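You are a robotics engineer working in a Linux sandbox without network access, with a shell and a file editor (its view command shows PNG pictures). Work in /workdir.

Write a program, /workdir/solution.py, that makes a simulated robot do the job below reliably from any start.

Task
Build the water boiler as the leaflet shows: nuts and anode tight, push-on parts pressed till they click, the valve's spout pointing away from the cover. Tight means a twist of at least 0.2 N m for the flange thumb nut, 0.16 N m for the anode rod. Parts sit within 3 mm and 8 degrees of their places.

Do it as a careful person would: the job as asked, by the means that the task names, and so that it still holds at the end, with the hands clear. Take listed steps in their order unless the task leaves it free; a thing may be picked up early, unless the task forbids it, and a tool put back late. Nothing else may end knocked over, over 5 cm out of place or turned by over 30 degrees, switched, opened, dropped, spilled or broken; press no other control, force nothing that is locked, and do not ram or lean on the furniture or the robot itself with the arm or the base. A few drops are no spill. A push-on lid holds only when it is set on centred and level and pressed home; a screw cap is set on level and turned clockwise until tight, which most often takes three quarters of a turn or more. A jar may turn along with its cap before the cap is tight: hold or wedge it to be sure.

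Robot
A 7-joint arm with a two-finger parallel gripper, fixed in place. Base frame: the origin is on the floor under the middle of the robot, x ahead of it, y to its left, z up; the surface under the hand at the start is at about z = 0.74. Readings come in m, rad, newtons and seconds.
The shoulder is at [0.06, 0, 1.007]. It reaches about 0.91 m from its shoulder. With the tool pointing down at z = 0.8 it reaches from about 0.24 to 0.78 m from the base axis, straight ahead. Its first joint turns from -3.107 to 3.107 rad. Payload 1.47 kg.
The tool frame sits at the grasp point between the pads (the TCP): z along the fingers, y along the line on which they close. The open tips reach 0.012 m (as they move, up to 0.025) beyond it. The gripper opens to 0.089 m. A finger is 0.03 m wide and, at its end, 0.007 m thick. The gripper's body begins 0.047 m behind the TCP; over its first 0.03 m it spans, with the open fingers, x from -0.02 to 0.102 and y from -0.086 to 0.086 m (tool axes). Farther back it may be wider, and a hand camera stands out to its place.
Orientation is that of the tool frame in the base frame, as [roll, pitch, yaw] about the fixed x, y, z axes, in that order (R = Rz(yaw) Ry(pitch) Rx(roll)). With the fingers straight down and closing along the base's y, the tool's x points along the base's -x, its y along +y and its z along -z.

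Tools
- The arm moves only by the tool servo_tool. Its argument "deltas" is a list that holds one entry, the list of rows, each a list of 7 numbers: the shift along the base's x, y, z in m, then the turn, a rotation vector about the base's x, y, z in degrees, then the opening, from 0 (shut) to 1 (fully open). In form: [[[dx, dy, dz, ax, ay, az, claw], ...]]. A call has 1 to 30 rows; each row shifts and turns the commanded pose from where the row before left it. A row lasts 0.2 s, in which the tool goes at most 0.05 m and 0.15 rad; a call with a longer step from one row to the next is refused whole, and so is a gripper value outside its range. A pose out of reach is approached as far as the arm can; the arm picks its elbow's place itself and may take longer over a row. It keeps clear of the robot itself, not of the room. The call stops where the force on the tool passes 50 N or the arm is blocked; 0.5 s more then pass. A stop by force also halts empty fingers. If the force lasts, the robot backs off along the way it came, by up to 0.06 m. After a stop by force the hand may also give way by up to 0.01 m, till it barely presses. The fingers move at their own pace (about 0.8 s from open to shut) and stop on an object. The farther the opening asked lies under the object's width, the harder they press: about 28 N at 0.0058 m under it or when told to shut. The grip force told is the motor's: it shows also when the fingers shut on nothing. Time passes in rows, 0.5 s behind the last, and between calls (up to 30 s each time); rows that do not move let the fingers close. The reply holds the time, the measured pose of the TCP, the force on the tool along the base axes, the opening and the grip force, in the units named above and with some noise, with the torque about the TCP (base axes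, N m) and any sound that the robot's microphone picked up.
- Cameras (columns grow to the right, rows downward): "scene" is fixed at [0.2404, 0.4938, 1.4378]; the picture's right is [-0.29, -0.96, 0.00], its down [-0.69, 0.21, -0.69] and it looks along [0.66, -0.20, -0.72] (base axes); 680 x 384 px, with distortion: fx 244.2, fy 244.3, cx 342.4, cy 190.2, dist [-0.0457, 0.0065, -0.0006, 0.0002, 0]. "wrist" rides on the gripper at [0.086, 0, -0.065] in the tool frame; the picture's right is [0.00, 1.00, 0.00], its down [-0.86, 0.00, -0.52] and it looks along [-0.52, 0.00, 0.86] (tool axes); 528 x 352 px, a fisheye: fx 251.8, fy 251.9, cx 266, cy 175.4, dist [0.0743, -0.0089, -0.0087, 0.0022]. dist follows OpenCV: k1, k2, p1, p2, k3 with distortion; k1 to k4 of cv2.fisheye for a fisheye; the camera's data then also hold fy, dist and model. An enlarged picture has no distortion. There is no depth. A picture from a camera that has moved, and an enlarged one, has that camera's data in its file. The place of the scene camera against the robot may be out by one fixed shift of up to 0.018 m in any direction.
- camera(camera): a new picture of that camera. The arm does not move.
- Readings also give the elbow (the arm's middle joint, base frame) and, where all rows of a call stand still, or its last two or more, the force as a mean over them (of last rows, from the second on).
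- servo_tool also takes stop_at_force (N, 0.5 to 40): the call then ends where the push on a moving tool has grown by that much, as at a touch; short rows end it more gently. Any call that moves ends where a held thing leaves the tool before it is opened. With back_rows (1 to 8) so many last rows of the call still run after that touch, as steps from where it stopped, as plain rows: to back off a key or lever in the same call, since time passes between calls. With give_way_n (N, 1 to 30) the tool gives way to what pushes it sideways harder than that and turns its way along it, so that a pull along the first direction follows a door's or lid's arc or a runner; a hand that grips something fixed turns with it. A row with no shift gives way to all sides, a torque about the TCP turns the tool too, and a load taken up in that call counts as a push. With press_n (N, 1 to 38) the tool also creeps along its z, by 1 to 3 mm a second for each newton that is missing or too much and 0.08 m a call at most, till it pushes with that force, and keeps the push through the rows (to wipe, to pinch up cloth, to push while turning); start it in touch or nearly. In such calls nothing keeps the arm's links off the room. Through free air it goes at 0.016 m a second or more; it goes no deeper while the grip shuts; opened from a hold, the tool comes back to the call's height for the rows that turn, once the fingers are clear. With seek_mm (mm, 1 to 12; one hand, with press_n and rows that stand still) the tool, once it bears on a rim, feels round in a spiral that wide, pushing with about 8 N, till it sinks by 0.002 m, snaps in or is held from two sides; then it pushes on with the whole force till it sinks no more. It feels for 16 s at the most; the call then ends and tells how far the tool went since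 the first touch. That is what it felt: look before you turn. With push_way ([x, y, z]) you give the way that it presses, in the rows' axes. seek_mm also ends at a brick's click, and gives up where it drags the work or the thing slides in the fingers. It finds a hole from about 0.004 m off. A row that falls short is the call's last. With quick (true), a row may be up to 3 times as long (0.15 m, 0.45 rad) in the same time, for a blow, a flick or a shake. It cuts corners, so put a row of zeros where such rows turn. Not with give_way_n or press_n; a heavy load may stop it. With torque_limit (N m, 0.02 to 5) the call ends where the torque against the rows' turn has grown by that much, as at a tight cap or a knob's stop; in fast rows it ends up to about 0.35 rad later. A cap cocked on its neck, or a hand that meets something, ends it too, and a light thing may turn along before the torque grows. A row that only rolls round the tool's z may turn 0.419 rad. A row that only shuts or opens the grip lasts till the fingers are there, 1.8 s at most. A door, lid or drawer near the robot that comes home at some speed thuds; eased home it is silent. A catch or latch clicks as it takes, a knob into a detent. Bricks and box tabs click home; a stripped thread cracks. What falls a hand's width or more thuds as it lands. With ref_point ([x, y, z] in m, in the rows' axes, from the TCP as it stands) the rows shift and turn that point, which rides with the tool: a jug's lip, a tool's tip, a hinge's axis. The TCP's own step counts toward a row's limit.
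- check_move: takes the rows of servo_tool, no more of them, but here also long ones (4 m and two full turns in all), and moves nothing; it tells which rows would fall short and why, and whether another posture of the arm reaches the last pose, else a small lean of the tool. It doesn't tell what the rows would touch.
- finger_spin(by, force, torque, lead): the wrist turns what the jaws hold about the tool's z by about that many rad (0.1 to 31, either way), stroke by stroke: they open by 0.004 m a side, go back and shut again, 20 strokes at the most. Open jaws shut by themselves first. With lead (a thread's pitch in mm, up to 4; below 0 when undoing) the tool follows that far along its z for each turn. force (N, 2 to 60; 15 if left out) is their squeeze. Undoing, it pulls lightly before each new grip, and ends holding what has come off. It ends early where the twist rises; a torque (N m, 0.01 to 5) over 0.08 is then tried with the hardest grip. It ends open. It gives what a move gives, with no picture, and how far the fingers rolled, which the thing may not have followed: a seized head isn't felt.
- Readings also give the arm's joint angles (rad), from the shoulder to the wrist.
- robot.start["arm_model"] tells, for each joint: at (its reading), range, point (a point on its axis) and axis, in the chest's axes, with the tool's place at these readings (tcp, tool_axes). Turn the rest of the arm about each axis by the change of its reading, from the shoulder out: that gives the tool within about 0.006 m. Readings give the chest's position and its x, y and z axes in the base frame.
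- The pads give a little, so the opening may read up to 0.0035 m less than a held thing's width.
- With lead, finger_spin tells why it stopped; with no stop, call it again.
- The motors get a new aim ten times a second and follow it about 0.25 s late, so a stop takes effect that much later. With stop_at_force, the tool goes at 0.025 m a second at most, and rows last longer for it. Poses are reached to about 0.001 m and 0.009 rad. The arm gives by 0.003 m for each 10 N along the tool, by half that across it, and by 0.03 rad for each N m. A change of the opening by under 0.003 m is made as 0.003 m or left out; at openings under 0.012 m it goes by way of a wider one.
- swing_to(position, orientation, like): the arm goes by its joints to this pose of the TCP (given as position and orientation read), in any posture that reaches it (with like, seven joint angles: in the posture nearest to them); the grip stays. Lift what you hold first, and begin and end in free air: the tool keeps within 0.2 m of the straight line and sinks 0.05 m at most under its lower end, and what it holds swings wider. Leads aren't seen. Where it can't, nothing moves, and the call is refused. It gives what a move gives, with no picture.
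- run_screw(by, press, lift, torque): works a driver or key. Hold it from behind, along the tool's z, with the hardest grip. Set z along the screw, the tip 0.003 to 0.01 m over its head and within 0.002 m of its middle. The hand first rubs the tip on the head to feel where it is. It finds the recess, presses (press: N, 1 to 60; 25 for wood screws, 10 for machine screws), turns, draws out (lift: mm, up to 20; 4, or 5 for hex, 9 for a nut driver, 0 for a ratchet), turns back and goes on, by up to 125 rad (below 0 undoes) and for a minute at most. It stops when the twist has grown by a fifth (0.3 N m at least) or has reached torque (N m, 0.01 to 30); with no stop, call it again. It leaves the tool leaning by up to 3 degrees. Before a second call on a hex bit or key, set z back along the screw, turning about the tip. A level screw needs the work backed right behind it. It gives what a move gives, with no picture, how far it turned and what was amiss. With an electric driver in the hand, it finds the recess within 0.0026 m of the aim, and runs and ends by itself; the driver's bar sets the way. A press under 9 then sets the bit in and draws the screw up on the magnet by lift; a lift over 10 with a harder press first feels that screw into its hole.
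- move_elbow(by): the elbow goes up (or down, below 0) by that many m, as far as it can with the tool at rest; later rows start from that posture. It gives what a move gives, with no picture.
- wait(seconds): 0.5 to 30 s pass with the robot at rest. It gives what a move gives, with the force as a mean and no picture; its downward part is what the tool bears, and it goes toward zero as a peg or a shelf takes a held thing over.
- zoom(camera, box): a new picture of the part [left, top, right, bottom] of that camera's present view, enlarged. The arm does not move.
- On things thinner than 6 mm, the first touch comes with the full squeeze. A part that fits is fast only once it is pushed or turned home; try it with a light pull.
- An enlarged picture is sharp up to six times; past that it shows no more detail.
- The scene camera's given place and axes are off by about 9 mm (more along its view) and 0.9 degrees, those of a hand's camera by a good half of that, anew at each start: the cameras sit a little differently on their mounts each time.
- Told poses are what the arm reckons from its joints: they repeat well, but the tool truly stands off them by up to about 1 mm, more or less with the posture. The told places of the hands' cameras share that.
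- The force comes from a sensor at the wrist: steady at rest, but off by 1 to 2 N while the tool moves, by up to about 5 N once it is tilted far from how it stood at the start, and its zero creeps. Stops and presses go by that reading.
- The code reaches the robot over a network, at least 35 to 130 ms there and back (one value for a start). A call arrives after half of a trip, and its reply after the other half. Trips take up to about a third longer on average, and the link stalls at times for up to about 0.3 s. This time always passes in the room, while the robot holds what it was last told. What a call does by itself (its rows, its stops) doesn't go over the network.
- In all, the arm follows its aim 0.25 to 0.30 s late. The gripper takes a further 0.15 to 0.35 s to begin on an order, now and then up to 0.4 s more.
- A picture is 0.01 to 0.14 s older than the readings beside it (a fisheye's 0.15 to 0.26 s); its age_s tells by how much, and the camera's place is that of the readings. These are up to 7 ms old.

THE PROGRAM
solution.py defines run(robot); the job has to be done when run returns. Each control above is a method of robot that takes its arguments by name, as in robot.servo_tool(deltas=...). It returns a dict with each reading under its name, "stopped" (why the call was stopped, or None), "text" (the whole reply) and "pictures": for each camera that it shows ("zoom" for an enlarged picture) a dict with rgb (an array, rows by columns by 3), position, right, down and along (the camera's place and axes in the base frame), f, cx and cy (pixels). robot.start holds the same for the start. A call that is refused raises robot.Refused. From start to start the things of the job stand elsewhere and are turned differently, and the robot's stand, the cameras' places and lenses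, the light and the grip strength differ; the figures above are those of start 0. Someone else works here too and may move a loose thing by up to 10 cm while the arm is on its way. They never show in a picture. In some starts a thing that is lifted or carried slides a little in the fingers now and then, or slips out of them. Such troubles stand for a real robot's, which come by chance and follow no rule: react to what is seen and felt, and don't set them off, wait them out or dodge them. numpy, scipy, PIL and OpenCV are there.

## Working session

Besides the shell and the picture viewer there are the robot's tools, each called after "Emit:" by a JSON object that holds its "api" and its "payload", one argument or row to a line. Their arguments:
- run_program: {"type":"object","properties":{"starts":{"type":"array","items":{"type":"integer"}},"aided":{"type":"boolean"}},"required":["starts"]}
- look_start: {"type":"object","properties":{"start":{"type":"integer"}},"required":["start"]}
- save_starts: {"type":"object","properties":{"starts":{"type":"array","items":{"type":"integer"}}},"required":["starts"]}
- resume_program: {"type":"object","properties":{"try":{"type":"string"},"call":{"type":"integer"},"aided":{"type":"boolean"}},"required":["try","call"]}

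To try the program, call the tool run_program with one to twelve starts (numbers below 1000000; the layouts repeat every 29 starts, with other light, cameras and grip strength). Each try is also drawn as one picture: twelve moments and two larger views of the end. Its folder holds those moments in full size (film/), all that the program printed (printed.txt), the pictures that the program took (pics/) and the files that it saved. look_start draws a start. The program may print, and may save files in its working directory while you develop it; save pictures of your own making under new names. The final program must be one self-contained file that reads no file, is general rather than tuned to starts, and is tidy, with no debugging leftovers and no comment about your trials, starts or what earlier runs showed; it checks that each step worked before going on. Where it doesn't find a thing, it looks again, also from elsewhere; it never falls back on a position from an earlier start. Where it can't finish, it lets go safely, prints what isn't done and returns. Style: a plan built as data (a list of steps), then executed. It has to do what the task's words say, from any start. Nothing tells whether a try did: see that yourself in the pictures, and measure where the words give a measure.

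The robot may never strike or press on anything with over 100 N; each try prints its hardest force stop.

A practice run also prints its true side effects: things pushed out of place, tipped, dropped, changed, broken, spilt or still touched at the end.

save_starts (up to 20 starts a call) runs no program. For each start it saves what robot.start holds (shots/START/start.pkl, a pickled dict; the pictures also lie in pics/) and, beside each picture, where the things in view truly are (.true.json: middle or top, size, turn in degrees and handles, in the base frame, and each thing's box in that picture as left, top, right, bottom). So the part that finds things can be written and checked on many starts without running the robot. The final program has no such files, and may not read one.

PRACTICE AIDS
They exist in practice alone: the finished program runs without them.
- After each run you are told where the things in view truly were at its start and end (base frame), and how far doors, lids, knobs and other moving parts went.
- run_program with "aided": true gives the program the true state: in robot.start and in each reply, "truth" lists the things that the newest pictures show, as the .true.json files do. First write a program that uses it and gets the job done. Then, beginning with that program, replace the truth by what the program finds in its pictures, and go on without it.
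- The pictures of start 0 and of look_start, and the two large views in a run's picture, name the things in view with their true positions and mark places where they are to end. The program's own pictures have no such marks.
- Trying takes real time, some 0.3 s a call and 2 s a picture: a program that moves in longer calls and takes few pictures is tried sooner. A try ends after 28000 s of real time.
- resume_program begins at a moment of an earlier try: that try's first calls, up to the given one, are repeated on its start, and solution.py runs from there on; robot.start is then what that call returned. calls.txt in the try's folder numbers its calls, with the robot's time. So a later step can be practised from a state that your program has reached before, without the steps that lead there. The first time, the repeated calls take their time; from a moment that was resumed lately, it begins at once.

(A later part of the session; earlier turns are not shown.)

```bash
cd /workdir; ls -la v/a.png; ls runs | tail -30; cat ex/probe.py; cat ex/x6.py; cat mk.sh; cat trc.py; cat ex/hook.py
```

```text
-rw-r--r-- 1 agent agent 1301499 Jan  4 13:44 v/a.png
038_start3
038_start5
039_start210
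040_start210
041_start217
041_start218
041_start219
041_start220
041_start221
041_start222
041_start223
041_start224
041_start225
041_start226
041_start227
041_start228
042_start229
042_start230
042_start231
042_start232
042_start233
042_start234
042_start235
042_start236
042_start237
042_start238
042_start239
042_start240
043_start229
044_start229

import base64
def _probe_builder(robot):
    R=Spy(robot); R.verbose=True
    st=dict(robot.start); w=robot.wait(seconds=.5); st.update(w); st['pictures']=robot.camera(camera='wrist')['pictures']
    if 'arm_model' not in st: st.update(_MODEL)
    R.start=st; B=Builder(R); sc=B.scene
    sc.ground[:]=740; sc.inland=np.ones(GRID,'f4')
    note=Arm.note
    def _note(s,r): note(s,r); print('       q',s.joints.round(2),'elbow',r['elbow'])
    Arm.note=_note; print(B.arm.joints,B.arm.pose[:3,3])
    return B

_MODEL={'arm_model': {'at': [0.83462, -0.06562, 0.01309, 1.90677, 0.00052, 1.30062, -2.29354], 'range': [[-3.05433, 3.05433], [-2.02458, 2.05949], [-3.05433, 3.05433], [-0.05236, 3.15905], [-3.05433, 3.05433], [-1.65806, 3.10669], [-3.05433, 3.05433]], 'point': [[0.06, 0.0, 0.0], [0.06, 0.0, 0.0], [0.0471, -0.0142, 0.2924], [0.0818, 0.025, 0.2958], [0.3139, 0.288, 0.279], [0.3139, 0.288, 0.279], [0.3642, 0.3449, 0.182]], 'axis': [[0.0, 0.0, 1.0], [-0.741, 0.6715, 0.0], [-0.0441, -0.0486, 0.9978], [-0.7497, 0.6618, -0.0009], [0.6379, 0.7223, -0.2671], [-0.7496, 0.6619, -0.0004], [0.0002, -0.0004, -1.0]], 'slides': [False, False, False, False, False, False, False], 'tcp': [0.3643, 0.3449, 0.0322], 'tool_axes': [[-1.0, 0.0006, -0.0002], [0.0006, 1.0, -0.0004], [0.0002, -0.0004, -1.0]]}, 'chest position': [-0.0, -0.0001, 1.007]}
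def run(robot):
    B=_probe_builder(robot); sc=B.scene
    sc.tank.pose,sc.tank.trust=standing_at(.401,.295,yaw=-48*DEG),.9
    sc.tank.shape=sc.tank.shape.joined(SHAPES['cover'],at(-70,0,100))
    try: B.view_from_above(np.array([.223,.683,.749]))
    except Trouble as t: print('TROUBLE',t)
#!/bin/bash
cd /workdir; cat src/*.py ex/devrun.py "$@" > solution.py && python3 -m py_compile solution.py
exec(open('dev.py').read())
run,s,a,b=sys.argv[1:5]
D=pickle.load(open(f'keep/{run}_start{s}/rec.pkl','rb'))
for n,t,p,q,f,w,ff in D['trace']:
    if int(a)<=n<=int(b): print(n,round(t),p[:3,3].round(3),p[:3,2].round(2),q.round(2),f,w,ff)

# ======== dev hooks
import traceback, sys
REC=[]; TRACE=[]; G={}
def _wrap(cls,name,pre=None,post=None):
    f=getattr(cls,name)
    def g(self,*a,**k):
        if pre: pre(self,*a,**k)
        r=f(self,*a,**k)
        if post: post(self,r,*a,**k)
        return r
    setattr(cls,name,g)
def _n(): return G['R'].n
def _kind(shape): return next((k for k,s in SHAPES.items() if s is shape),'tank' if shape.reach>.15 else 'gasket')
def _lean(a): return round(np.arctan2(a[2,0],-a[2,2])/DEG)
_wrap(Arm,'enlarge',post=lambda s,p,b:setattr(p,'n',_n()))
_fit=fit_shape
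def fit_shape(pictures,shape,pose,play,axes=None,others=(),pivot=None):
    out,share=_fit(pictures,shape,pose,play,axes,others,pivot)
    who=[f.name for f in traceback.extract_stack()[-4:-1]]
    if not {'search','offers','refresh','fit_mount','calibrate','find_pose','appraise'}&set(who):
        p=pictures[0]; w=who[-1] if who[-1]!='measure' else who[-2]
        if w=='fit_held' and play[0]!=2: return out,share
        o=Outline(p,shape,out,1,others,count=1500)
        REC.append(dict(n=p.n,who=w,kind=_kind(shape),pose=pose,out=out,share=share,play=play,width=p.width,tool=p.tool,px=np.float32(o.pixels),border=o.border))
        c=shape.middle if pivot is None else pivot
        print(f'   fit[{p.n}] {w} {_kind(shape)} d',((apply(out,c)-apply(pose,c))/MM).round(1),(turn_between(pose,out)/DEG).round(1),round(share,2))
    return out,share
_fh=fit_held
def fit_held(p,shape,e,others,area):
    out=_fh(p,shape,e,others,area); REC[-1].update(final=out,things=_things(G['B'].scene),built=list(G.get('built',[])))
    if REC[-1]['share']<.7: print('   -> held d',((apply(out,shape.middle)-apply(e,shape.middle))/MM).round(1),(turn_between(e,out)/DEG).round(1))
    return out
def _truth(kind,near):
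    l=[t for t in G['R'].truth if TRUE.get(t['name'])==kind]
    if l:
        t=min(l,key=lambda t:norm(np.array(t['centre'])-near)); return f"truth d{((np.array(t['centre'])-near)/MM).round()} tilt {t['tilt']} yaw {t['yaw']} z {[round(z/MM-740) for z in t['foot_top_z']]}"
    return ''
TRUE={'boiler tank':'tank','flange gasket':'gasket','heating element':'element','insulating bush':'bush','flange thumb nut':'nut','anode cap':'anode cap','terminal cover':'cover','thermostat knob':'knob','red pipe collar':'red collar','blue pipe collar':'blue collar','pipe end cap':'pipe cap','rod thermostat':'thermostat','anode rod':'anode','safety valve':'valve','pilot lens':'lamp'}
def _take(s,t,g):
    a=t.pose@inverse(g.grip); b=g.target@inverse(g.grip)
    print(f' take[{_n()}] {t.kind} at',t.middle.round(3),'tilt',round(tilt(t.pose)/DEG),'lean',_lean(a),_lean(b),'roll',round(a[2,1],2),'cost',round(g.cost,1),'w',round(g.width/MM,1),round(g.opening/MM,1),'grip',(g.grip[:3,3]/MM).round(1),_truth(t.kind,t.middle))
_wrap(Handler,'take',_take,lambda s,r,t,g:print('   held w',s.arm.width,s.arm.reply['finger_force'],'f',s.arm.force,'q',s.arm.joints.round(2)))
_wrap(Handler,'release',lambda s:print(f'   release[{_n()}] foot',((inverse(s.scene.tank.pose)@s.arm.pose@s.grip)[:3,3]/MM).round(1),'tilt',round(tilt(s.arm.pose@s.grip)/DEG,1),'f',s.arm.force,_truth(s.held.kind,apply(s.arm.pose@s.grip,s.held.shape.middle))))
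def _note(s,reply):
    B=G.get('B'); TRACE.append((_n(),reply['time'],s.pose,s.joints,s.force,s.width,reply['finger_force']))
    if B and B.held and (reply['stopped'] or 'heard' in reply['text']): print('      foot',((inverse(B.scene.tank.pose)@s.pose@B.grip)[:3,3]/MM).round(1))
_wrap(Arm,'note',post=lambda s,r,reply:_note(s,reply))
def _dump():
    B=G['B']; pickle.dump(dict(stud=STUD,corners=G.get('corners'),shoulder=B.scene.shoulder,model={k:G['R'].start[k] for k in('arm_model','chest position')},rec=REC,trace=TRACE,mount=B.arm.mount,told=B.arm.told_mount,tint=B.arm.tint,things=[(t.kind,t.pose,t.trust) for t in B.scene.things]),open('rec.pkl','wb'))

_wrap(Builder,'looks_home',post=lambda s,r,step,t:print(f'   LOOKS HOME {step.part} {r}'))
_wrap(Builder,'height_on_place',post=lambda s,r,step,t:np.isfinite(r) and print('   ON PLACE',round(r,1),t.trust))
_wrap(Builder,'spout_error',post=lambda s,r,step,t:print(f'   SPOUT[{_n()}] {r/DEG:.1f}'))
STUD=[]; PICS=[]
def _things(sc): return [(t.kind,t.pose,t.trust) for t in sc.things]
def _fresh_truth(kind):
    if 'truth' not in G['R'].start: return []
    G['R'].camera(camera='wrist'); return [t for t in G['R'].truth if TRUE.get(t['name'])==kind]
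_wrap(Scene,'set_table',lambda s,c:G.update(corners=c))
_wrap(Pilot,'view_closely',post=lambda s,p,*a:p and PICS.append((p.n,p.width)))
def _study0(s,t,*seeds): PICS.clear(); STUD.append(dict(what='study',kind=t.kind,index=s.scene.things.index(t),seeds=[t.pose,*seeds],things=_things(s.scene),built=list(G.get('built',[]))))
def _study1(s,r,t,*seeds):
    tr=_fresh_truth(t.kind); STUD[-1].update(pics=list(PICS),pose=t.pose,trust=t.trust,truth=tr)
    print(f'  STUDY[{_n()}] {t.kind} views {len(PICS)} trust {t.trust:.2f} at',t.middle.round(3),'tilt',round(tilt(t.pose)/DEG),_truth(t.kind,t.middle))
_wrap(Pilot,'study',_study0,_study1)
def _suspect(s,r,P,t):
    STUD.append(dict(what='suspect',kind=t.kind,index=s.things.index(t),things=_things(s),pics=[(p.n,p.width) for p in P],built=list(G.get('built',[])))); print(f'  suspect[{_n()}] {t.kind}',t.middle.round(3) if t.trust else None)
_wrap(Scene,'suspect',post=_suspect)
_wrap(Shape,'joined',lambda s,o,p:G.setdefault('built',[]).append((_kind(o),p)))
def _recover(s):
    e=sys.exc_info()[1]
    if e and not isinstance(e,Trouble): print('CRASH',traceback.format_exc())
_wrap(Handler,'recover',_recover)
_wrap(Arm,'nudge',post=lambda s,r,w:print('      nudge',(w/MM).round(1),'->',s.push.round(1),'z',round(s.pose[2,3]/MM,1)))
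def _step(s,step): print(f'=== {step.part} [{_n()}] t',s.arm.reply['time'],'cpu',round(time.process_time()-G['t0'])); _dump()
_wrap(Builder,'build',_step)
_wrap(Builder,'survey',post=lambda s,r,*a:print('survey',' '.join(f'{t.kind}:{t.trust:.2f}' for t in s.scene.things)))
_wrap(Builder,'__init__',post=lambda s,r,robot:G.update(B=s))
_wrap(Trouble,'__init__',lambda s,m:print(f'TROUBLE[{_n()}]',m,[f.name for f in traceback.extract_stack()[-7:-2]]))
_run=run
def run(robot):
    cv2.setNumThreads(1); G['R']=Spy(robot); G['t0']=time.process_time()
    try: _run(G['R'])
    except Exception: print('CRASH',traceback.format_exc()); _print(traceback.format_exc()[-300:])
    _dump()
_wrap(Arm,'raise_elbow',lambda s,c=False:c and abs(s.joints[2])>.15 and print('   CRAMPED',_n(),s.joints.round(2),s.pose[:3,3]),lambda s,r,c=False:c and abs(s.joints[2])>.15 and print('        ->',s.joints.round(2),s.pose[:3,3]))
```

View /workdir/v/a.png

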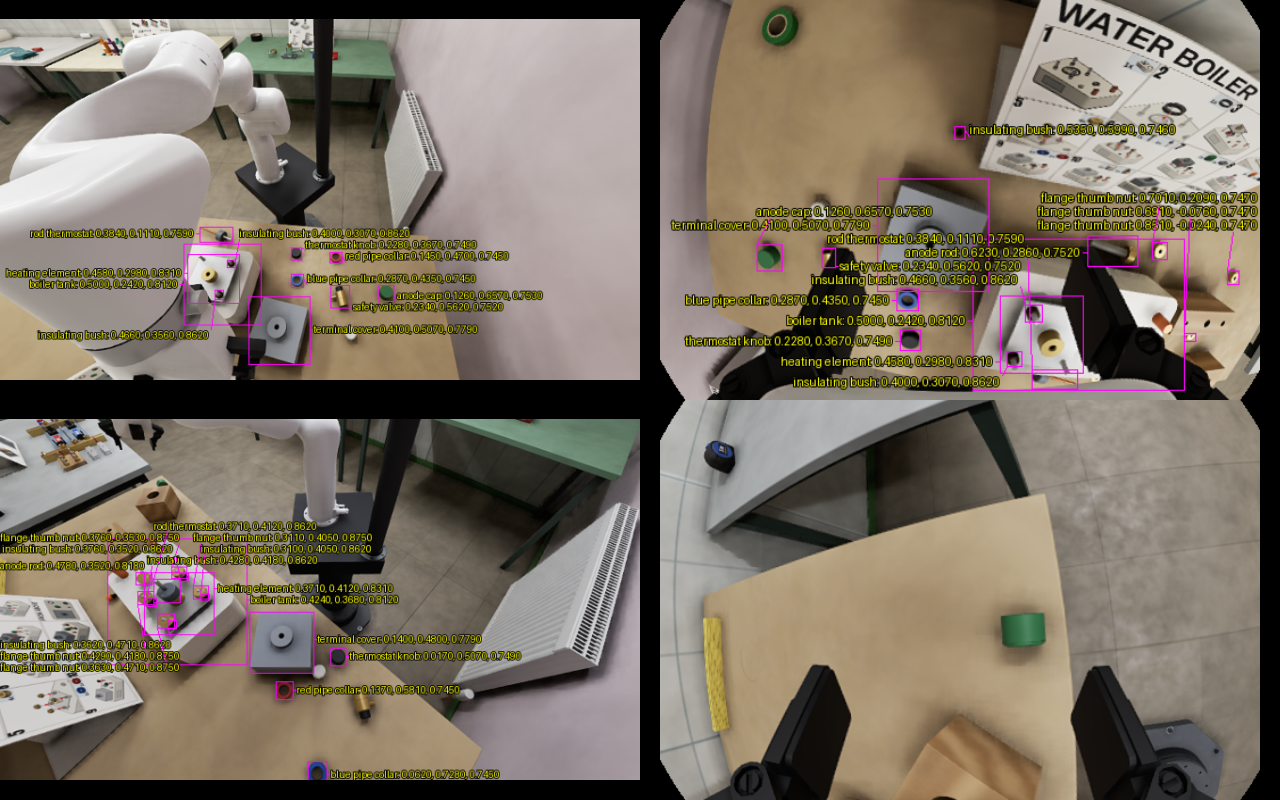

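```bash
cd /workdir && ls keep/042_start233 keep/042_start233/film; cat keep/042_start233/printed.txt; wc -l keep/042_start233/calls.txt; cat dev.py; cat ex/devrun.py
```

```text
keep/042_start233:
calls.txt
film
film.png
pics
printed.txt
solution.py

keep/042_start233/film:
00_0s.png
01_24s.png
02_45s.png
03_68s.png
04_96s.png
05_149s.png
06_189s.png
07_237s.png
08_306s.png
09_381s.png
10_479s.png
11_575s.png
The gasket is in place.
element: the element is not in the fingers.
The element is in place.
The bush is in place.
The bush is in place.
bush: the bush is not in the fingers.
The bush is in place.
bush: no way was found to take the bush.
bush: no way was found to take the bush.
bush: no way was found to take the bush.
bush: no way was found to take the bush.
bush: no way was found to take the bush.
bush: no way was found to take the bush.
Not done: bush, nut, nut, nut, nut, anode, thermostat, anode cap, cover, lamp, knob, blue collar, red collar, pipe cap, valve
371 keep/042_start233/calls.txt
import os
os.environ['OPENBLAS_NUM_THREADS']='1'; os.environ['OMP_NUM_THREADS']='1'
import sys,glob,json,pickle,os,time
_src=''.join(open(f).read() for f in sorted(glob.glob('/workdir/src/*.py')))
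open('/workdir/_all.py','w').write(_src)
sys.path.insert(0,'/workdir')
from _all import *
from mont import mont,pic
np.set_printoptions(precision=4,suppress=True,linewidth=170)
def raw(f):
    d=json.load(open(f.replace('.png','.json'))); d['rgb']=cv2.imread(f)[...,::-1].copy(); return d
def zooms(run): return sorted(glob.glob(f'/workdir/runs/{run}*/pics/*_zoom.png'),key=lambda f:int(os.path.basename(f).split('_')[0]))
TOLD=None
def told_of(run):
    d=json.load(open(glob.glob(f'/workdir/runs/{run}*/pics/000_wrist.json')[0])); return d
NOM=pose_of((.0871,.0001,-.0648),Rotation.from_matrix(np.array([[0,1,0],[-.856,0,-.517],[-.517,0,.856]]).T).as_matrix())
def load(f,mount=NOM,w=.0887): return Picture(raw(f),NOM,mount,w)
def draw(p,items,scale=1,others=()):
    im=cv2.resize(p.rgb[...,::-1].astype('u1'),None,fx=scale,fy=scale,interpolation=cv2.INTER_CUBIC)
    for sh,po in items:
        o=Outline(p,sh,po,1,others,count=3000)
        for u,b in zip(o.pixels,o.border): cv2.circle(im,tuple(int(v) for v in ((u+.5)*scale-.5)*16),8,(0,255,0) if b else (255,0,255),-1,cv2.LINE_AA,4)
    return im
def fit_dims(make,dims,fixed,obs,poses,posefree,mount,fitmount,spreads=(5,4,3,2,1.5,1.2,1,1),sig=1.5,told=NOM):
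    """obs: list of (picture, pose index); posefree: 6 plays in mm/deg (base axes)"""
    names=[k for k in dims if k not in fixed]; dims=dict(dims); d0=dict(dims); poses=list(poses); nd=len(names); n=nd+6*len(poses)+6
    play=np.r_[[sig]*nd,np.tile(np.array(posefree)*np.repeat([MM,DEG],3),len(poses)),np.repeat([10*MM,1*DEG],3)*fitmount]
    for spread in spreads:
        sh=make(**dims); alt=[make(**{**dims,k:dims[k]+1e-4}) for k in names]; H=np.eye(n); g=np.zeros(n); g[:nd]=[(d0[k]-dims[k])/sig for k in names]; ss=[]
        for p,i in obs:
            p.remount(mount); o=Outline(p,sh,poses[i],int(2*spread+2),count=1500)
            if len(o.points)<5: continue
            gap=max(3*p.pixel_size(apply(poses[i],sh.middle)),sh.reach/60); E=sh.edges(poses[i],p.eye,gap); J=np.zeros((len(o.points),n))
            for j,a in enumerate(alt):
                E2=a.edges(poses[i],p.eye,gap)
                if E2.shape==E.shape: J[:,j]=((E2[o.index,:3]-E[o.index,:3])*o.slope).sum(1)/1e-4
            J[:,nd+6*i:nd+6*i+6]=o.motion(pose_of(poses[i][:3,3])); J[:,-6:]=-o.motion(p.camera); J*=play
            off,st=o.nearest(spread); w=o.weight*st/(1+(off/spread)**2)**2; H+=J.T@(J*w[:,None]); g+=J.T@(off*w); ss.append(np.sqrt((w*off**2).sum()/w.sum()))
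        s=np.linalg.solve(H,g)*play
        for j,k in enumerate(names): dims[k]+=s[j]
        for i in range(len(poses)): poses[i]=moved(poses[i],pose_of(poses[i][:3,3]),s[nd+6*i:nd+6*i+6])
        mount=mount@shift(*s[-6:-3])@turn(*s[-3:])
    for p,i in obs: p.remount(mount)
    print({k:round(float(v),2) for k,v in dims.items()},'rms',np.round(ss,2))
    return dims,poses,mount
def survey_data(s):
    D=pickle.load(open(f'/workdir/data/{s}.pkl','rb'))
    for k in('tiles','cal'):
        for d in D[k]: d['rgb']=cv2.imdecode(d['rgb'],1)
    return D

def lying(foot,axis,x=None):
    z=unit(axis); x=unit(np.cross(UP,z)) if x is None else unit(x-z*(z@x)); return pose_of(foot,np.c_[x,np.cross(z,x),z])
NAMES={'boiler tank':'tank','flange gasket':'gasket','heating element':'element','insulating bush':'bush','flange thumb nut':'nut','anode cap':'anode cap','terminal cover':'cover','thermostat knob':'knob','red pipe collar':'red collar','blue pipe collar':'blue collar','pipe end cap':'pipe cap','rod thermostat':'thermostat','anode rod':'anode','safety valve':'valve'}
def colour_samples(P,things,out,n=60):
    rng=np.random.default_rng(0)
    for p in P:
        vis=[(k,po) for k,po in things if p.holds(p.project(apply(po,SHAPES[k].skin))).any()]
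        for k,po in vis:
            u=p.project(apply(po,SHAPES[k].skin)); lo,hi=np.clip(u.min(0)-14,3,524),np.clip(u.max(0)+14,3,524); px=rng.uniform(lo,hi,(400,2)); labs=[]
            for d in((0,0),(1.7,0),(-1.7,0),(0,1.7),(0,-1.7)):
                rays=p.rays(px+d); far=np.full(len(px),9.); lab=np.full(len(px),'table',object)
                for k2,p2 in vis+[('hand',p.tool)]:
                    sh=SHAPES.get(k2) or hand_at(p.width).shape; t,wi=sh.cast(p2,p.eye,rays); m=t<far; far[m]=t[m]; lab[m]=np.array([k2+'/'+x.colour for x in sh.solids],object)[wi[m]]
                labs.append(lab)
            ok=np.all([l==labs[0] for l in labs],0); v=sample(p.tones,px[None])[0]
            for l in set(labs[0][ok]):
                if l.startswith(k+'/') or (l=='table' and k not in('element','stand','leaflet','anode')): out.setdefault(l,[]).append(v[ok&(labs[0]==l)][:n])
def fit_tone(v):
    w=np.ones(len(v))
    for _ in range(15):
        m=np.average(v,0,w); d=v-m; C=(d*w[:,None]).T@d/len(v); m2=(d@np.linalg.inv(C)*d).sum(1); w=(6+3)/(6+m2)
    L=np.linalg.cholesky(C+np.diag([.1,.015,.012])**2)
    return tuple(round(float(x),2) for x in np.r_[m,L[np.tril_indices(3)]])
def tiles(s):
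    M,T=pickle.load(open('/workdir/data/cal.pkl','rb'))[s]; D=survey_data(s); P=[Picture(d,D['told'],M,.0887) for d in D['tiles']]; t=table_tint(P)
    for p in P: p.tint=t
    return D,P,T
def rgbmosaic(P,z=.74,cell=.002):
    X,Y=np.meshgrid(np.arange(1.2,-.3,-cell),np.arange(1.1,-.8,-cell),indexing='ij'); G=np.stack([X,Y,0*X+z],-1); im=np.zeros((*X.shape,3),'u1'); best=np.full(X.shape,1e9)
    for p in P:
        u=p.project(G); d=norm(u-[264,240]); m=p.holds(u)&(d<best); im[m]=sample(p.rgb,u)[m][:,::-1]; best[m]=d[m]
    return im,lambda q:np.int32(np.stack([(1.1-q[...,1])/cell,(1.2-q[...,0])/cell],-1))
ALL=[0,7,10,21,1,4,8,13,18,19,22,23,24,25,27,28]

def recs(run,s):
    d=f'/workdir/runs/{run}_start{s}'; D=pickle.load(open(d+'/rec.pkl','rb'))
    def picture(r): return Picture(raw(pic(d,r['n'])),D['told'],D['mount'],r['width'],D['tint'])
    return D,picture

def studies(run,s):
    d=f'/workdir/keep/{run}_start{s}'; D=pickle.load(open(d+'/rec.pkl','rb')); D['dir']=d
    D['stud']=[r for r in D['stud'] if r.get('pics')]
    for r in D['stud']: r['n']=r['pics'][-1][0]
    return D
def state(D,n,what=None):
    r=min((r for r in D['stud'] if what in(None,r['what'])),key=lambda r:abs(r['n']-n)) if not isinstance(n,dict) else n
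    sc=Scene(D['shoulder']); sc.set_table(D['corners']); sc.things=[Thing(k,SHAPES[k],p,t) for k,p,t in r['things']]; sc.tank=sc.things[0]
    for k,p in r['built']: sc.tank.shape=sc.tank.shape.joined(SHAPES[k],p)
    return r,sc,sc.things[r['index']],[Picture(raw(pic(D['dir'],m)),D['told'],D['mount'],w,D['tint']) for m,w in r['pics']]
def builder(D,sc):
    B=Builder.__new__(Builder); B.arm=Arm.__new__(Arm); B.arm.kinematics=Kinematics(D['model']); B.arm.mount=D['mount']; B.scene=sc; B.held=None; return B

def survey_of(d):
    D=pickle.load(open(d+'/rec.pkl','rb')); ns=[int(l.split()[0]) for l in open(d+'/calls.txt') if 'zoom' in l]
    P=[]
    for f in sorted(glob.glob(d+'/pics/*_zoom.png'),key=lambda f:int(os.path.basename(f).split('_')[0]))[:20]:
        p=Picture(raw(f),D['told'],D['mount'],.0887,D['tint'])
        if P and abs(p.f-P[0].f)>1: break
        P.append(p)
    sc=Scene(D['shoulder'] if 'shoulder' in D else np.array([.06,0,1.007])); sc.set_table(table_outline(TopView(P)))
    sc.tank.pose,sc.tank.trust=D['things'][0][1],.9
    return D,P,sc
def true_of(start):
    out={}
    for f in glob.glob(f'/workdir/shots/{start%29}/pics/*.true.json'):
        T=json.load(open(f)); T=T if isinstance(T,list) else next(v for v in T.values() if isinstance(v,list))
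        for t in T: out.setdefault(t['name'],t)
    return out


# ======== dev helpers
import pickle, time, os
_log=open('log.txt','w',buffering=1); _print=print
def print(*a,**k): _print(*a,**k,file=_log)
class Spy:
    "wraps the robot, counts calls, logs"
    def __init__(s, robot, n=0, start=None):
        s.r=robot; s.n=n; s.start=start or robot.start; s.Refused=robot.Refused; s.truth=robot.start.get('truth',[]); s.verbose=False
    def __getattr__(s,name):
        def f(**k):
            try: r=getattr(s.r,name)(**k)
            except s.Refused as e:
                print(f'  [{s.n}] {name} REFUSED {e}'); raise
            s.n+=1
            if 'truth' in r: s.truth=r['truth']
            known=('time','position','orientation','force','wrist_torque','gripper_width','finger_force','joint angles','elbow','joints allow','chest','mean force')
            extra=[l for l in r['text'].split('\n') if not l.startswith(known)]
            if name not in('zoom','camera','check_move','move_elbow') and (s.verbose or extra or r['stopped']):
                print(f'  [{s.n}] {name}',{a:b for a,b in k.items() if a not in('deltas','like','position','orientation')},'t',r['time'],'p',r['position'],'f',r['force'],'tq',r['wrist_torque'],'w',r['gripper_width'],r['finger_force'],'|',' / '.join(extra),'' if not r['stopped'] or any(r['stopped'] in l for l in extra) else r['stopped'])
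            return r
        return f
np.set_printoptions(precision=4,suppress=True,linewidth=200)
```

```bash
cd /workdir && ls shots/1 shots/1/pics; python3 - <<'E'
import json,glob
for f in glob.glob('shots/1/pics/*.true.json'):
    d=json.load(open(f))
    print(f)
    for t in (d if isinstance(d,list) else d.get('things',d)):
        print('  ',t.get('name'),t.get('centre'),t.get('yaw'))
E
cat src/20_parts.py
```

```text
shots/1:
pics
start.pkl

shots/1/pics:
000_scene.json
000_scene.png
000_scene.true.json
000_wrist.json
000_wrist.png
000_wrist.true.json
shots/1/pics/000_wrist.true.json
   boiler tank [0.5, 0.242, 0.812] -53.0
   flange gasket [0.622, -0.001, 0.746] 120.0
   heating element [0.656, -0.215, 0.794] -51.0
   insulating bush [0.226, 0.669, 0.746] -173.0
   insulating bush [0.168, 0.327, 0.746] 146.0
   insulating bush [0.306, 0.249, 0.746] 18.0
   insulating bush [0.535, 0.599, 0.746] -7.0
   red pipe collar [0.145, 0.47, 0.745] -46.0
   blue pipe collar [0.287, 0.435, 0.745] -36.0
   flange thumb nut [0.851, -0.024, 0.747] 2.0
   flange thumb nut [0.691, -0.076, 0.747] -155.0
   flange thumb nut [0.454, 0.017, 0.747] -77.0
   flange thumb nut [0.701, 0.209, 0.747] 147.0
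   rod thermostat [0.384, 0.111, 0.759] -67.0
   terminal cover [0.41, 0.507, 0.779] -148.0
   thermostat knob [0.228, 0.367, 0.749] 154.0
shots/1/pics/000_scene.true.json
   boiler tank [0.5, 0.242, 0.812] -53.0
   flange gasket [0.622, -0.001, 0.746] 120.0
   heating element [0.656, -0.215, 0.794] -51.0
   insulating bush [0.226, 0.669, 0.746] -173.0
   insulating bush [0.168, 0.327, 0.746] 146.0
   insulating bush [0.306, 0.249, 0.746] 18.0
   insulating bush [0.535, 0.599, 0.746] -7.0
   red pipe collar [0.145, 0.47, 0.745] -46.0
   blue pipe collar [0.287, 0.435, 0.745] -36.0
   flange thumb nut [0.851, -0.024, 0.747] 2.0
   flange thumb nut [0.691, -0.076, 0.747] -155.0
   flange thumb nut [0.454, 0.017, 0.747] -77.0
   flange thumb nut [0.701, 0.209, 0.747] 147.0
   rod thermostat [0.384, 0.111, 0.759] -67.0
   terminal cover [0.41, 0.507, 0.779] -148.0
   thermostat knob [0.228, 0.367, 0.749] 154.0
# ---------------------------------------------------------------- the hand

def tip_depth(width):
    """How far the finger tips reach beyond the TCP; they swing on an arc as they close."""
    return np.sqrt(0.055 ** 2 - (width / 2 - 0.009) ** 2) - 0.0299


def hand_solids(width):
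    """The fingers, knuckles, body, camera and wrist in the tool frame, at an opening."""
    half, tip = width / MM / 2, tip_depth(width) / MM
    solids = []
    for s in (-1, 1):
        solids += [Block("finger", (-16.2, s * (half - 0.2), tip - 43), (16.2, s * (half + 7.2), tip + 0.2)),
                   Block("finger", (-10, s * half, tip - 43), (10, s * (half + 14), tip - 9)),
                   Block("link", (-15, s * (half + 1), tip - 75), (15, s * (half + 21), tip - 39)),
                   Block("link", (-10, s * (half + 10), -85), (10, s * (half + 35), tip - 50)),
                   Block("link", (-9, s * 50, -90), (9, s * (half * 0.65 + 58), tip - 62))]
    return solids + [Block("body", (-20, -52, -100), (32, 52, -47)), Block("body", (-38, -52, -190), (38, 52, -100)),
                     Block("body", (-58, -19, -122), (-30, 19, -82)), Block("unseen", (38, -8, -130), (80, 8, -90)),
                     Block("unseen", (72, -17, -102), (112, 17, -62)), rod("unseen", 43, -300, -190)]


class Hand:
    """The hand at an opening: what its camera sees of it, and points on its tips, fingers and the rest."""

    def __init__(self, width):
        solids = hand_solids(width)
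        self.shape = Shape(*[s for s in solids if s.colour != "unseen"])
        self.fingers = np.vstack([s.skin(4 * MM) for s in solids if s.colour == "finger"])
        self.rest = np.vstack([s.skin(11 * MM) for s in solids if s.colour != "finger"])
        self.tips = np.array([(x, side * (width / 2 + y), tip_depth(width))
                              for x in np.linspace(-16, 16, 9) * MM for y in (0, 7 * MM) for side in (-1, 1)])


def hand_at(width, known=functools.lru_cache(maxsize=200)(Hand)):
    return known(round(2 * width / MM) * MM / 2)


# ---------------------------------------------------------------- the things on the table

FLANGE, ANODE_BOSS, LAMP_HOLDER, HOT_PIPE, COLD_PIPE = (-70, 0), (52, 20), (52, -60), (122, 50), (122, -50)
BOLT_SQUARE = [(-42, -42), (42, 42), (-42, 42), (42, -42)]
STUDS = [(FLANGE[0] + x, FLANGE[1] + y) for x, y in BOLT_SQUARE]

SHAPES = {
    "tank": Shape(
        Block("white", (-160, -90, 0), (160, 90, 100), 24.7), hole(20.7, 100, at(*FLANGE)),
        tube("steel", 30.9, 33.8, 100.15, 105, at(*FLANGE)),
        tube("steel", 8.4, 13.9, 100.15, 107, at(*ANODE_BOSS)), hole(8.3, 106.8, at(*ANODE_BOSS)),
        tube("black", 7, 9.9, 100.15, 110, at(*LAMP_HOLDER)), hole(6.9, 109.8, at(*LAMP_HOLDER), "black"),
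        *[rod("copper", 9.9, 100.15, 134, at(*pipe), (0, 1.6)) for pipe in (HOT_PIPE, COLD_PIPE)],
        *[rod("steel", 6.8, 100.15, 112.3, at(*stud)) for stud in STUDS],
        *[rod("steel", 3.95, 112.45, 144, at(*stud), (0, 1)) for stud in STUDS]),
    "gasket": Shape(tube("black", 21.55, 28.9, 0, 12, None, (0, 1.9))),
    "element": Shape(
        Block("steel", (-56, -56, 69.3), (56, 56, 72.3)), rod("copper", 17, 0, 69.1), rod("brass", 16.9, 72.45, 94.3),
        hole(3.7, 94.3), *[hole(4.8, 72.3, at(*bolt)) for bolt in BOLT_SQUARE]),
    "bush": Shape(tube("brown", 4.9, 8.85, 0.3, 12)),
    "nut": Shape(tube("brass", 4.4, 13.3, 4.4, 14), tube("brass", 4.4, 8, 0, 4.25), hole(4.3, 13.8)),
    "anode": Shape(rod("zinc", 7.5, 0, 76, None, (1.5, 0)), rod("brass", 14.6, 76.15, 89)),
    "thermostat": Shape(rod("copper", 3, 0, 85, None, (1, 0)), rod("grey", 18.5, 85.15, 105, None, (0, 1)),
                        rod("steel", 3.7, 105.15, 137, None, (0, 0.8))),
    "anode cap": Shape(cup("green", 15.3, 23, 19, 26, (1.5, 1.8))),
    "cover": Shape(Block("grey", (-62.8, -62.8, 0), (62.8, 62.8, 64.5)), rod("grey", 24, 64.65, 78), hole(5.6, 78)),
    "lamp": Shape(rod("black", 5.5, 0, 10, None, (1, 0)), rod("orange", 8.8, 10.15, 25, None, (0, 3))),
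    "knob": Shape(cup("black", 4, 11, 17.1, 18, (1.8, 2.7))),
    "blue collar": Shape(tube("blue", 10.8, 18, 0, 11, None, (0.9, 1))),
    "red collar": Shape(tube("red", 10.8, 18, 0, 11, None, (0.9, 1))),
    "pipe cap": Shape(cup("white", 10.3, 19, 15.1, 26, (2, 3))),
    "valve": Shape(rod("brass", 15, 0, 42, None, (0, 1.5)), rod("black", 10.9, 42.15, 56, None, (0, 2)),
                   rod("brass", 4.4, 14, 30, at(0, 0, 31.5) @ turn(y=90 * DEG))),
    "rack": Shape(Block("wood", (-89, -27.5, 0), (89, 27.5, 90)),
                  hole(3.5, 90, at(-59.4, 0)), hole(8, 90, at(5.4, 0)), hole(6, 90, at(62.4, 0))),
    "stand": Shape(Block("wood", (-50, -50, 0), (50, 50, 75)), hole(20, 75)),
    "leaflet": Shape(Block("white", (0, -211, 0), (1.5, 211, 300), place=turn(y=25 * DEG)),
                     Block("table", (-14, -211, 0), (-0.5, 211, 0.1))),
}

# How a thing can lie: the angle of its axis from upright and its roll about that axis, in degrees.
UPRIGHT, UPSIDE_DOWN, ON_SIDE = (0, 0), (180, 0), (90, 0)
RESTS = {
    "element": [UPRIGHT, (60.5, 0), (150.6, 0), UPSIDE_DOWN],
    "anode": [(84.6, 0), UPSIDE_DOWN],
    "thermostat": [ON_SIDE, (79.7, 0)],
    "valve": [(90, 70), (90, -70), UPRIGHT, UPSIDE_DOWN],
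    **dict.fromkeys(["nut", "anode cap", "cover", "lamp", "knob", "pipe cap"], [UPRIGHT, ON_SIDE, UPSIDE_DOWN]),
    **dict.fromkeys(["gasket", "bush", "blue collar", "red collar"], [UPRIGHT, ON_SIDE]),
    **dict.fromkeys(["tank", "rack", "stand", "leaflet"], [UPRIGHT]),
}


def resting(shape, rest):
    """The pose of a thing that lies in this way on the plane z = 0, with its middle over the origin."""
    pose = turn(y=rest[0] * DEG) @ turn(z=rest[1] * DEG)
    middle = apply(pose, shape.middle * UP)
    return shift(-middle[0], -middle[1], -apply(pose, shape.skin)[:, 2].min()) @ pose
```

```bash
cd /workdir && cut -c1-150 keep/042_start233/calls.txt | sed -n '1,20p;255,371p'; ls keep/042_start233/pics | wc -l
```

```text
1 0.9 s servo_tool
2 7.3 s servo_tool
3 8.7 s move_elbow
4 9.4 s servo_tool
5 9.5 s zoom
6 11.8 s servo_tool
7 12.5 s servo_tool
8 12.6 s zoom
9 14.8 s servo_tool
10 16.0 s move_elbow
11 16.7 s servo_tool
12 17.5 s servo_tool
13 17.6 s zoom
14 19.8 s servo_tool
15 20.9 s move_elbow
16 21.7 s servo_tool
17 21.9 s zoom
18 24.1 s servo_tool
19 25.2 s move_elbow
20 26.2 s swing_to
255 385.0 s servo_tool
256 385.1 s zoom
257 385.9 s servo_tool
258 388.5 s servo_tool
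259 389.7 s servo_tool
260 390.5 s servo_tool
261 391.6 s servo_tool
262 392.9 s servo_tool
263 395.4 s servo_tool
264 396.8 s servo_tool
265 399.4 s servo_tool
266 400.2 s servo_tool
267 400.2 s zoom
268 406.5 s servo_tool
269 407.4 s move_elbow
270 408.3 s move_elbow
271 409.2 s move_elbow
272 409.9 s servo_tool
273 410.7 s servo_tool
274 410.8 s zoom
275 411.6 s servo_tool
276 414.8 s servo_tool
277 415.5 s servo_tool
278 416.3 s servo_tool
279 416.4 s zoom
280 419.4 s servo_tool
281 420.3 s move_elbow
282 421.1 s move_elbow
283 422.0 s move_elbow
284 422.8 s servo_tool
285 422.9 s zoom
286 425.3 s servo_tool
287 426.1 s servo_tool
288 426.9 s servo_tool
289 427.0 s zoom
290 430.0 s servo_tool
291 430.8 s servo_tool
292 430.8 s zoom
293 440.4 s servo_tool
294 444.6 s servo_tool
295 445.5 s servo_tool
296 445.6 s zoom
297 446.5 s servo_tool
298 449.2 s servo_tool
299 450.4 s servo_tool
300 451.2 s servo_tool
301 452.4 s servo_tool
302 453.4 s servo_tool
303 458.0 s servo_tool
304 459.0 s servo_tool
305 459.0 s zoom
306 459.2 s zoom
307 461.0 s servo_tool
308 463.4 s servo_tool
309 464.7 s servo_tool
310 466.1 s servo_tool
311 467.2 s servo_tool
312 467.3 s zoom
313 467.8 s zoom
314 469.2 s servo_tool
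315 471.3 s servo_tool
316 472.1 s servo_tool
317 473.0 s swing_to
318 473.8 s servo_tool
319 473.9 s zoom
320 479.0 s servo_tool
321 479.8 s servo_tool
322 480.5 s servo_tool
323 480.6 s zoom
324 486.4 s servo_tool
325 487.2 s servo_tool
326 488.0 s servo_tool
327 488.0 s zoom
328 492.3 s servo_tool
329 493.0 s servo_tool
330 493.1 s zoom
331 502.6 s servo_tool
332 507.2 s servo_tool
333 507.9 s servo_tool
334 508.0 s zoom
335 511.0 s servo_tool
336 512.1 s servo_tool
337 512.8 s servo_tool
338 513.6 s servo_tool
339 513.7 s zoom
340 520.5 s servo_tool
341 520.5 s zoom
342 523.6 s servo_tool
343 524.7 s servo_tool
344 525.5 s servo_tool
345 526.3 s servo_tool
346 526.3 s zoom
347 532.9 s servo_tool
348 532.9 s zoom
349 536.0 s servo_tool
350 537.1 s servo_tool
351 538.1 s servo_tool
352 538.8 s servo_tool
353 538.9 s zoom
354 545.3 s servo_tool
355 545.4 s zoom
356 548.4 s servo_tool
357 549.5 s servo_tool
358 550.5 s servo_tool
359 551.2 s servo_tool
360 551.3 s zoom
361 557.5 s servo_tool
362 557.6 s zoom
363 560.7 s servo_tool
364 561.8 s servo_tool
365 562.8 s servo_tool
366 563.6 s servo_tool
367 563.7 s zoom
368 569.9 s servo_tool
369 570.0 s zoom
370 573.0 s servo_tool
371 575.4 s servo_tool
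168
```

```bash
cd /workdir && cat > ex/rep233.py <<'E'
exec(open('dev.py').read())
d='keep/042_start233'
fs=sorted(glob.glob(d+'/pics/*_zoom.png'),key=lambda f:int(os.path.basename(f).split('_')[0]))
st=pickle.load(open('shots/1/start.pkl','rb'))
P={int(os.path.basename(f).split('_')[0]):Picture(raw(f),NOM,NOM,.0887,np.zeros(3)) for f in fs}
for n,p in P.items(): print(n,round(p.f),p.eye.round(3))
E
python3 ex/rep233.py; ls keep/042_start233/pics | head -5; cat keep/042_start233/pics/000_wrist.json; cat mont.py
```

```text
6 446 [ 0.304 -0.291  1.16 ]
10 446 [ 0.428 -0.092  1.16 ]
16 446 [0.413 0.143 1.159]
20 446 [0.262 0.322 1.16 ]
26 446 [0.033 0.379 1.16 ]
31 446 [-0.044  0.591  1.16 ]
35 446 [0.215 0.58  1.16 ]
38 446 [0.446 0.46  1.16 ]
43 446 [0.604 0.253 1.16 ]
48 446 [0.66 0.   1.16]
53 446 [ 0.604 -0.253  1.16 ]
57 446 [ 0.446 -0.46   1.159]
62 446 [ 0.52  -0.386  1.16 ]
68 446 [ 0.643 -0.145  1.16 ]
75 446 [0.647 0.125 1.16 ]
82 446 [0.533 0.37  1.16 ]
89 446 [0.322 0.539 1.16 ]
96 446 [0.06 0.6  1.16]
101 340 [0.474 0.166 1.081]
106 340 [0.574 0.217 1.061]
111 340 [0.482 0.232 1.123]
115 340 [0.519 0.318 1.061]
120 340 [0.422 0.26  1.08 ]
125 446 [ 0.624 -0.003  1.094]
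130 1179 [ 0.578 -0.077  0.892]
142 696 [0.527 0.35  0.962]
143 206 [0.527 0.349 0.962]
149 238 [0.527 0.35  0.974]
150 742 [0.527 0.35  0.974]
156 446 [ 0.656 -0.218  1.093]
160 462 [ 0.73  -0.261  0.973]
174 446 [ 0.655 -0.217  1.094]
177 546 [ 0.441 -0.302  1.085]
183 557 [ 0.628 -0.428  1.085]
188 561 [ 0.634 -0.22   1.166]
194 530 [ 0.716 -0.126  1.141]
198 546 [ 0.549 -0.024  1.085]
203 454 [ 0.726 -0.266  0.974]
214 336 [0.517 0.362 1.042]
215 407 [0.517 0.362 1.042]
221 288 [0.516 0.361 0.991]
222 345 [0.516 0.361 0.991]
227 446 [0.308 0.252 1.094]
231 1448 [0.219 0.25  0.892]
241 900 [0.468 0.359 0.998]
242 305 [0.468 0.359 0.998]
249 275 [0.468 0.36  0.987]
250 1159 [0.468 0.36  0.987]
256 446 [0.227 0.671 1.094]
261 1450 [0.241 0.755 0.892]
270 913 [0.593 0.33  0.998]
271 293 [0.593 0.33  0.998]
278 266 [0.595 0.33  0.987]
279 1196 [0.595 0.33  0.987]
284 446 [0.17  0.328 1.094]
292 1448 [0.184 0.414 0.892]
303 446 [0.17  0.33  1.094]
311 682 [0.217 0.238 0.866]
316 681 [0.269 0.391 0.866]
322 698 [0.169 0.341 0.91 ]
326 683 [0.116 0.441 0.866]
330 686 [0.064 0.289 0.867]
334 1448 [0.191 0.422 0.892]
344 900 [0.534 0.409 0.998]
345 303 [0.534 0.409 0.998]
351 276 [0.534 0.408 0.988]
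352 1160 [0.534 0.408 0.988]
358 446 [0.535 0.596 1.094]
363 1247 [0.471 0.416 0.957]
367 900 [0.537 0.599 0.963]
370 1213 [0.342 0.578 0.956]
375 446 [0.534 0.595 1.093]
380 446 [0.535 0.595 1.093]
382 446 [0.535 0.595 1.093]
387 446 [0.535 0.595 1.094]
389 446 [0.535 0.595 1.094]
395 446 [0.534 0.594 1.094]
397 446 [0.534 0.594 1.094]
402 446 [0.534 0.595 1.093]
404 446 [0.534 0.595 1.093]
409 446 [0.535 0.594 1.094]
412 446 [0.535 0.594 1.094]
000_scene.json
000_scene.png
000_wrist.json
000_wrist.png
006_zoom.json
{"position": [0.2979, 0.3357, 1.1283], "right": [-0.0001, 1.0, 0.0015], "down": [0.8555, -0.0008, 0.5177], "along": [0.5177, 0.0013, -0.8555], "f": 251.8, "cx": 266.0, "cy": 175.4, "fy": 251.9, "dist": [0.0743, -0.0089, -0.0087, 0.0022], "model": "fisheye", "age_s": 0.165}import sys,cv2,numpy as np
def mont(files,out,cols=2,scale=1.0,labels=True):
    ims=[cv2.imread(f) if isinstance(f,str) else f for f in files]
    ims=[cv2.resize(i,None,fx=scale,fy=scale,interpolation=cv2.INTER_CUBIC if scale>1 else cv2.INTER_AREA) for i in ims]
    h=max(i.shape[0] for i in ims); w=max(i.shape[1] for i in ims)
    rows=(len(ims)+cols-1)//cols
    M=np.zeros((rows*h,cols*w,3),np.uint8)
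    for k,i in enumerate(ims):
        r,c=divmod(k,cols); M[r*h:r*h+i.shape[0],c*w:c*w+i.shape[1]]=i
        if labels and isinstance(files[k],str): cv2.putText(M,files[k][-28:],(c*w+3,r*h+12),0,0.4,(0,255,255),1)
    cv2.imwrite(out,M)
if __name__=='__main__':
    mont(sys.argv[4:],sys.argv[1],int(sys.argv[2]),float(sys.argv[3]))
def pic(d,n):
    import glob,os
    z=[int(l.split()[0]) for l in open(d+'/calls.txt') if l.split()[-1]=='zoom']
    return sorted(glob.glob(d+'/pics/*_zoom.png'),key=lambda f:int(os.path.basename(f).split('_')[0]))[z.index(n)]
```

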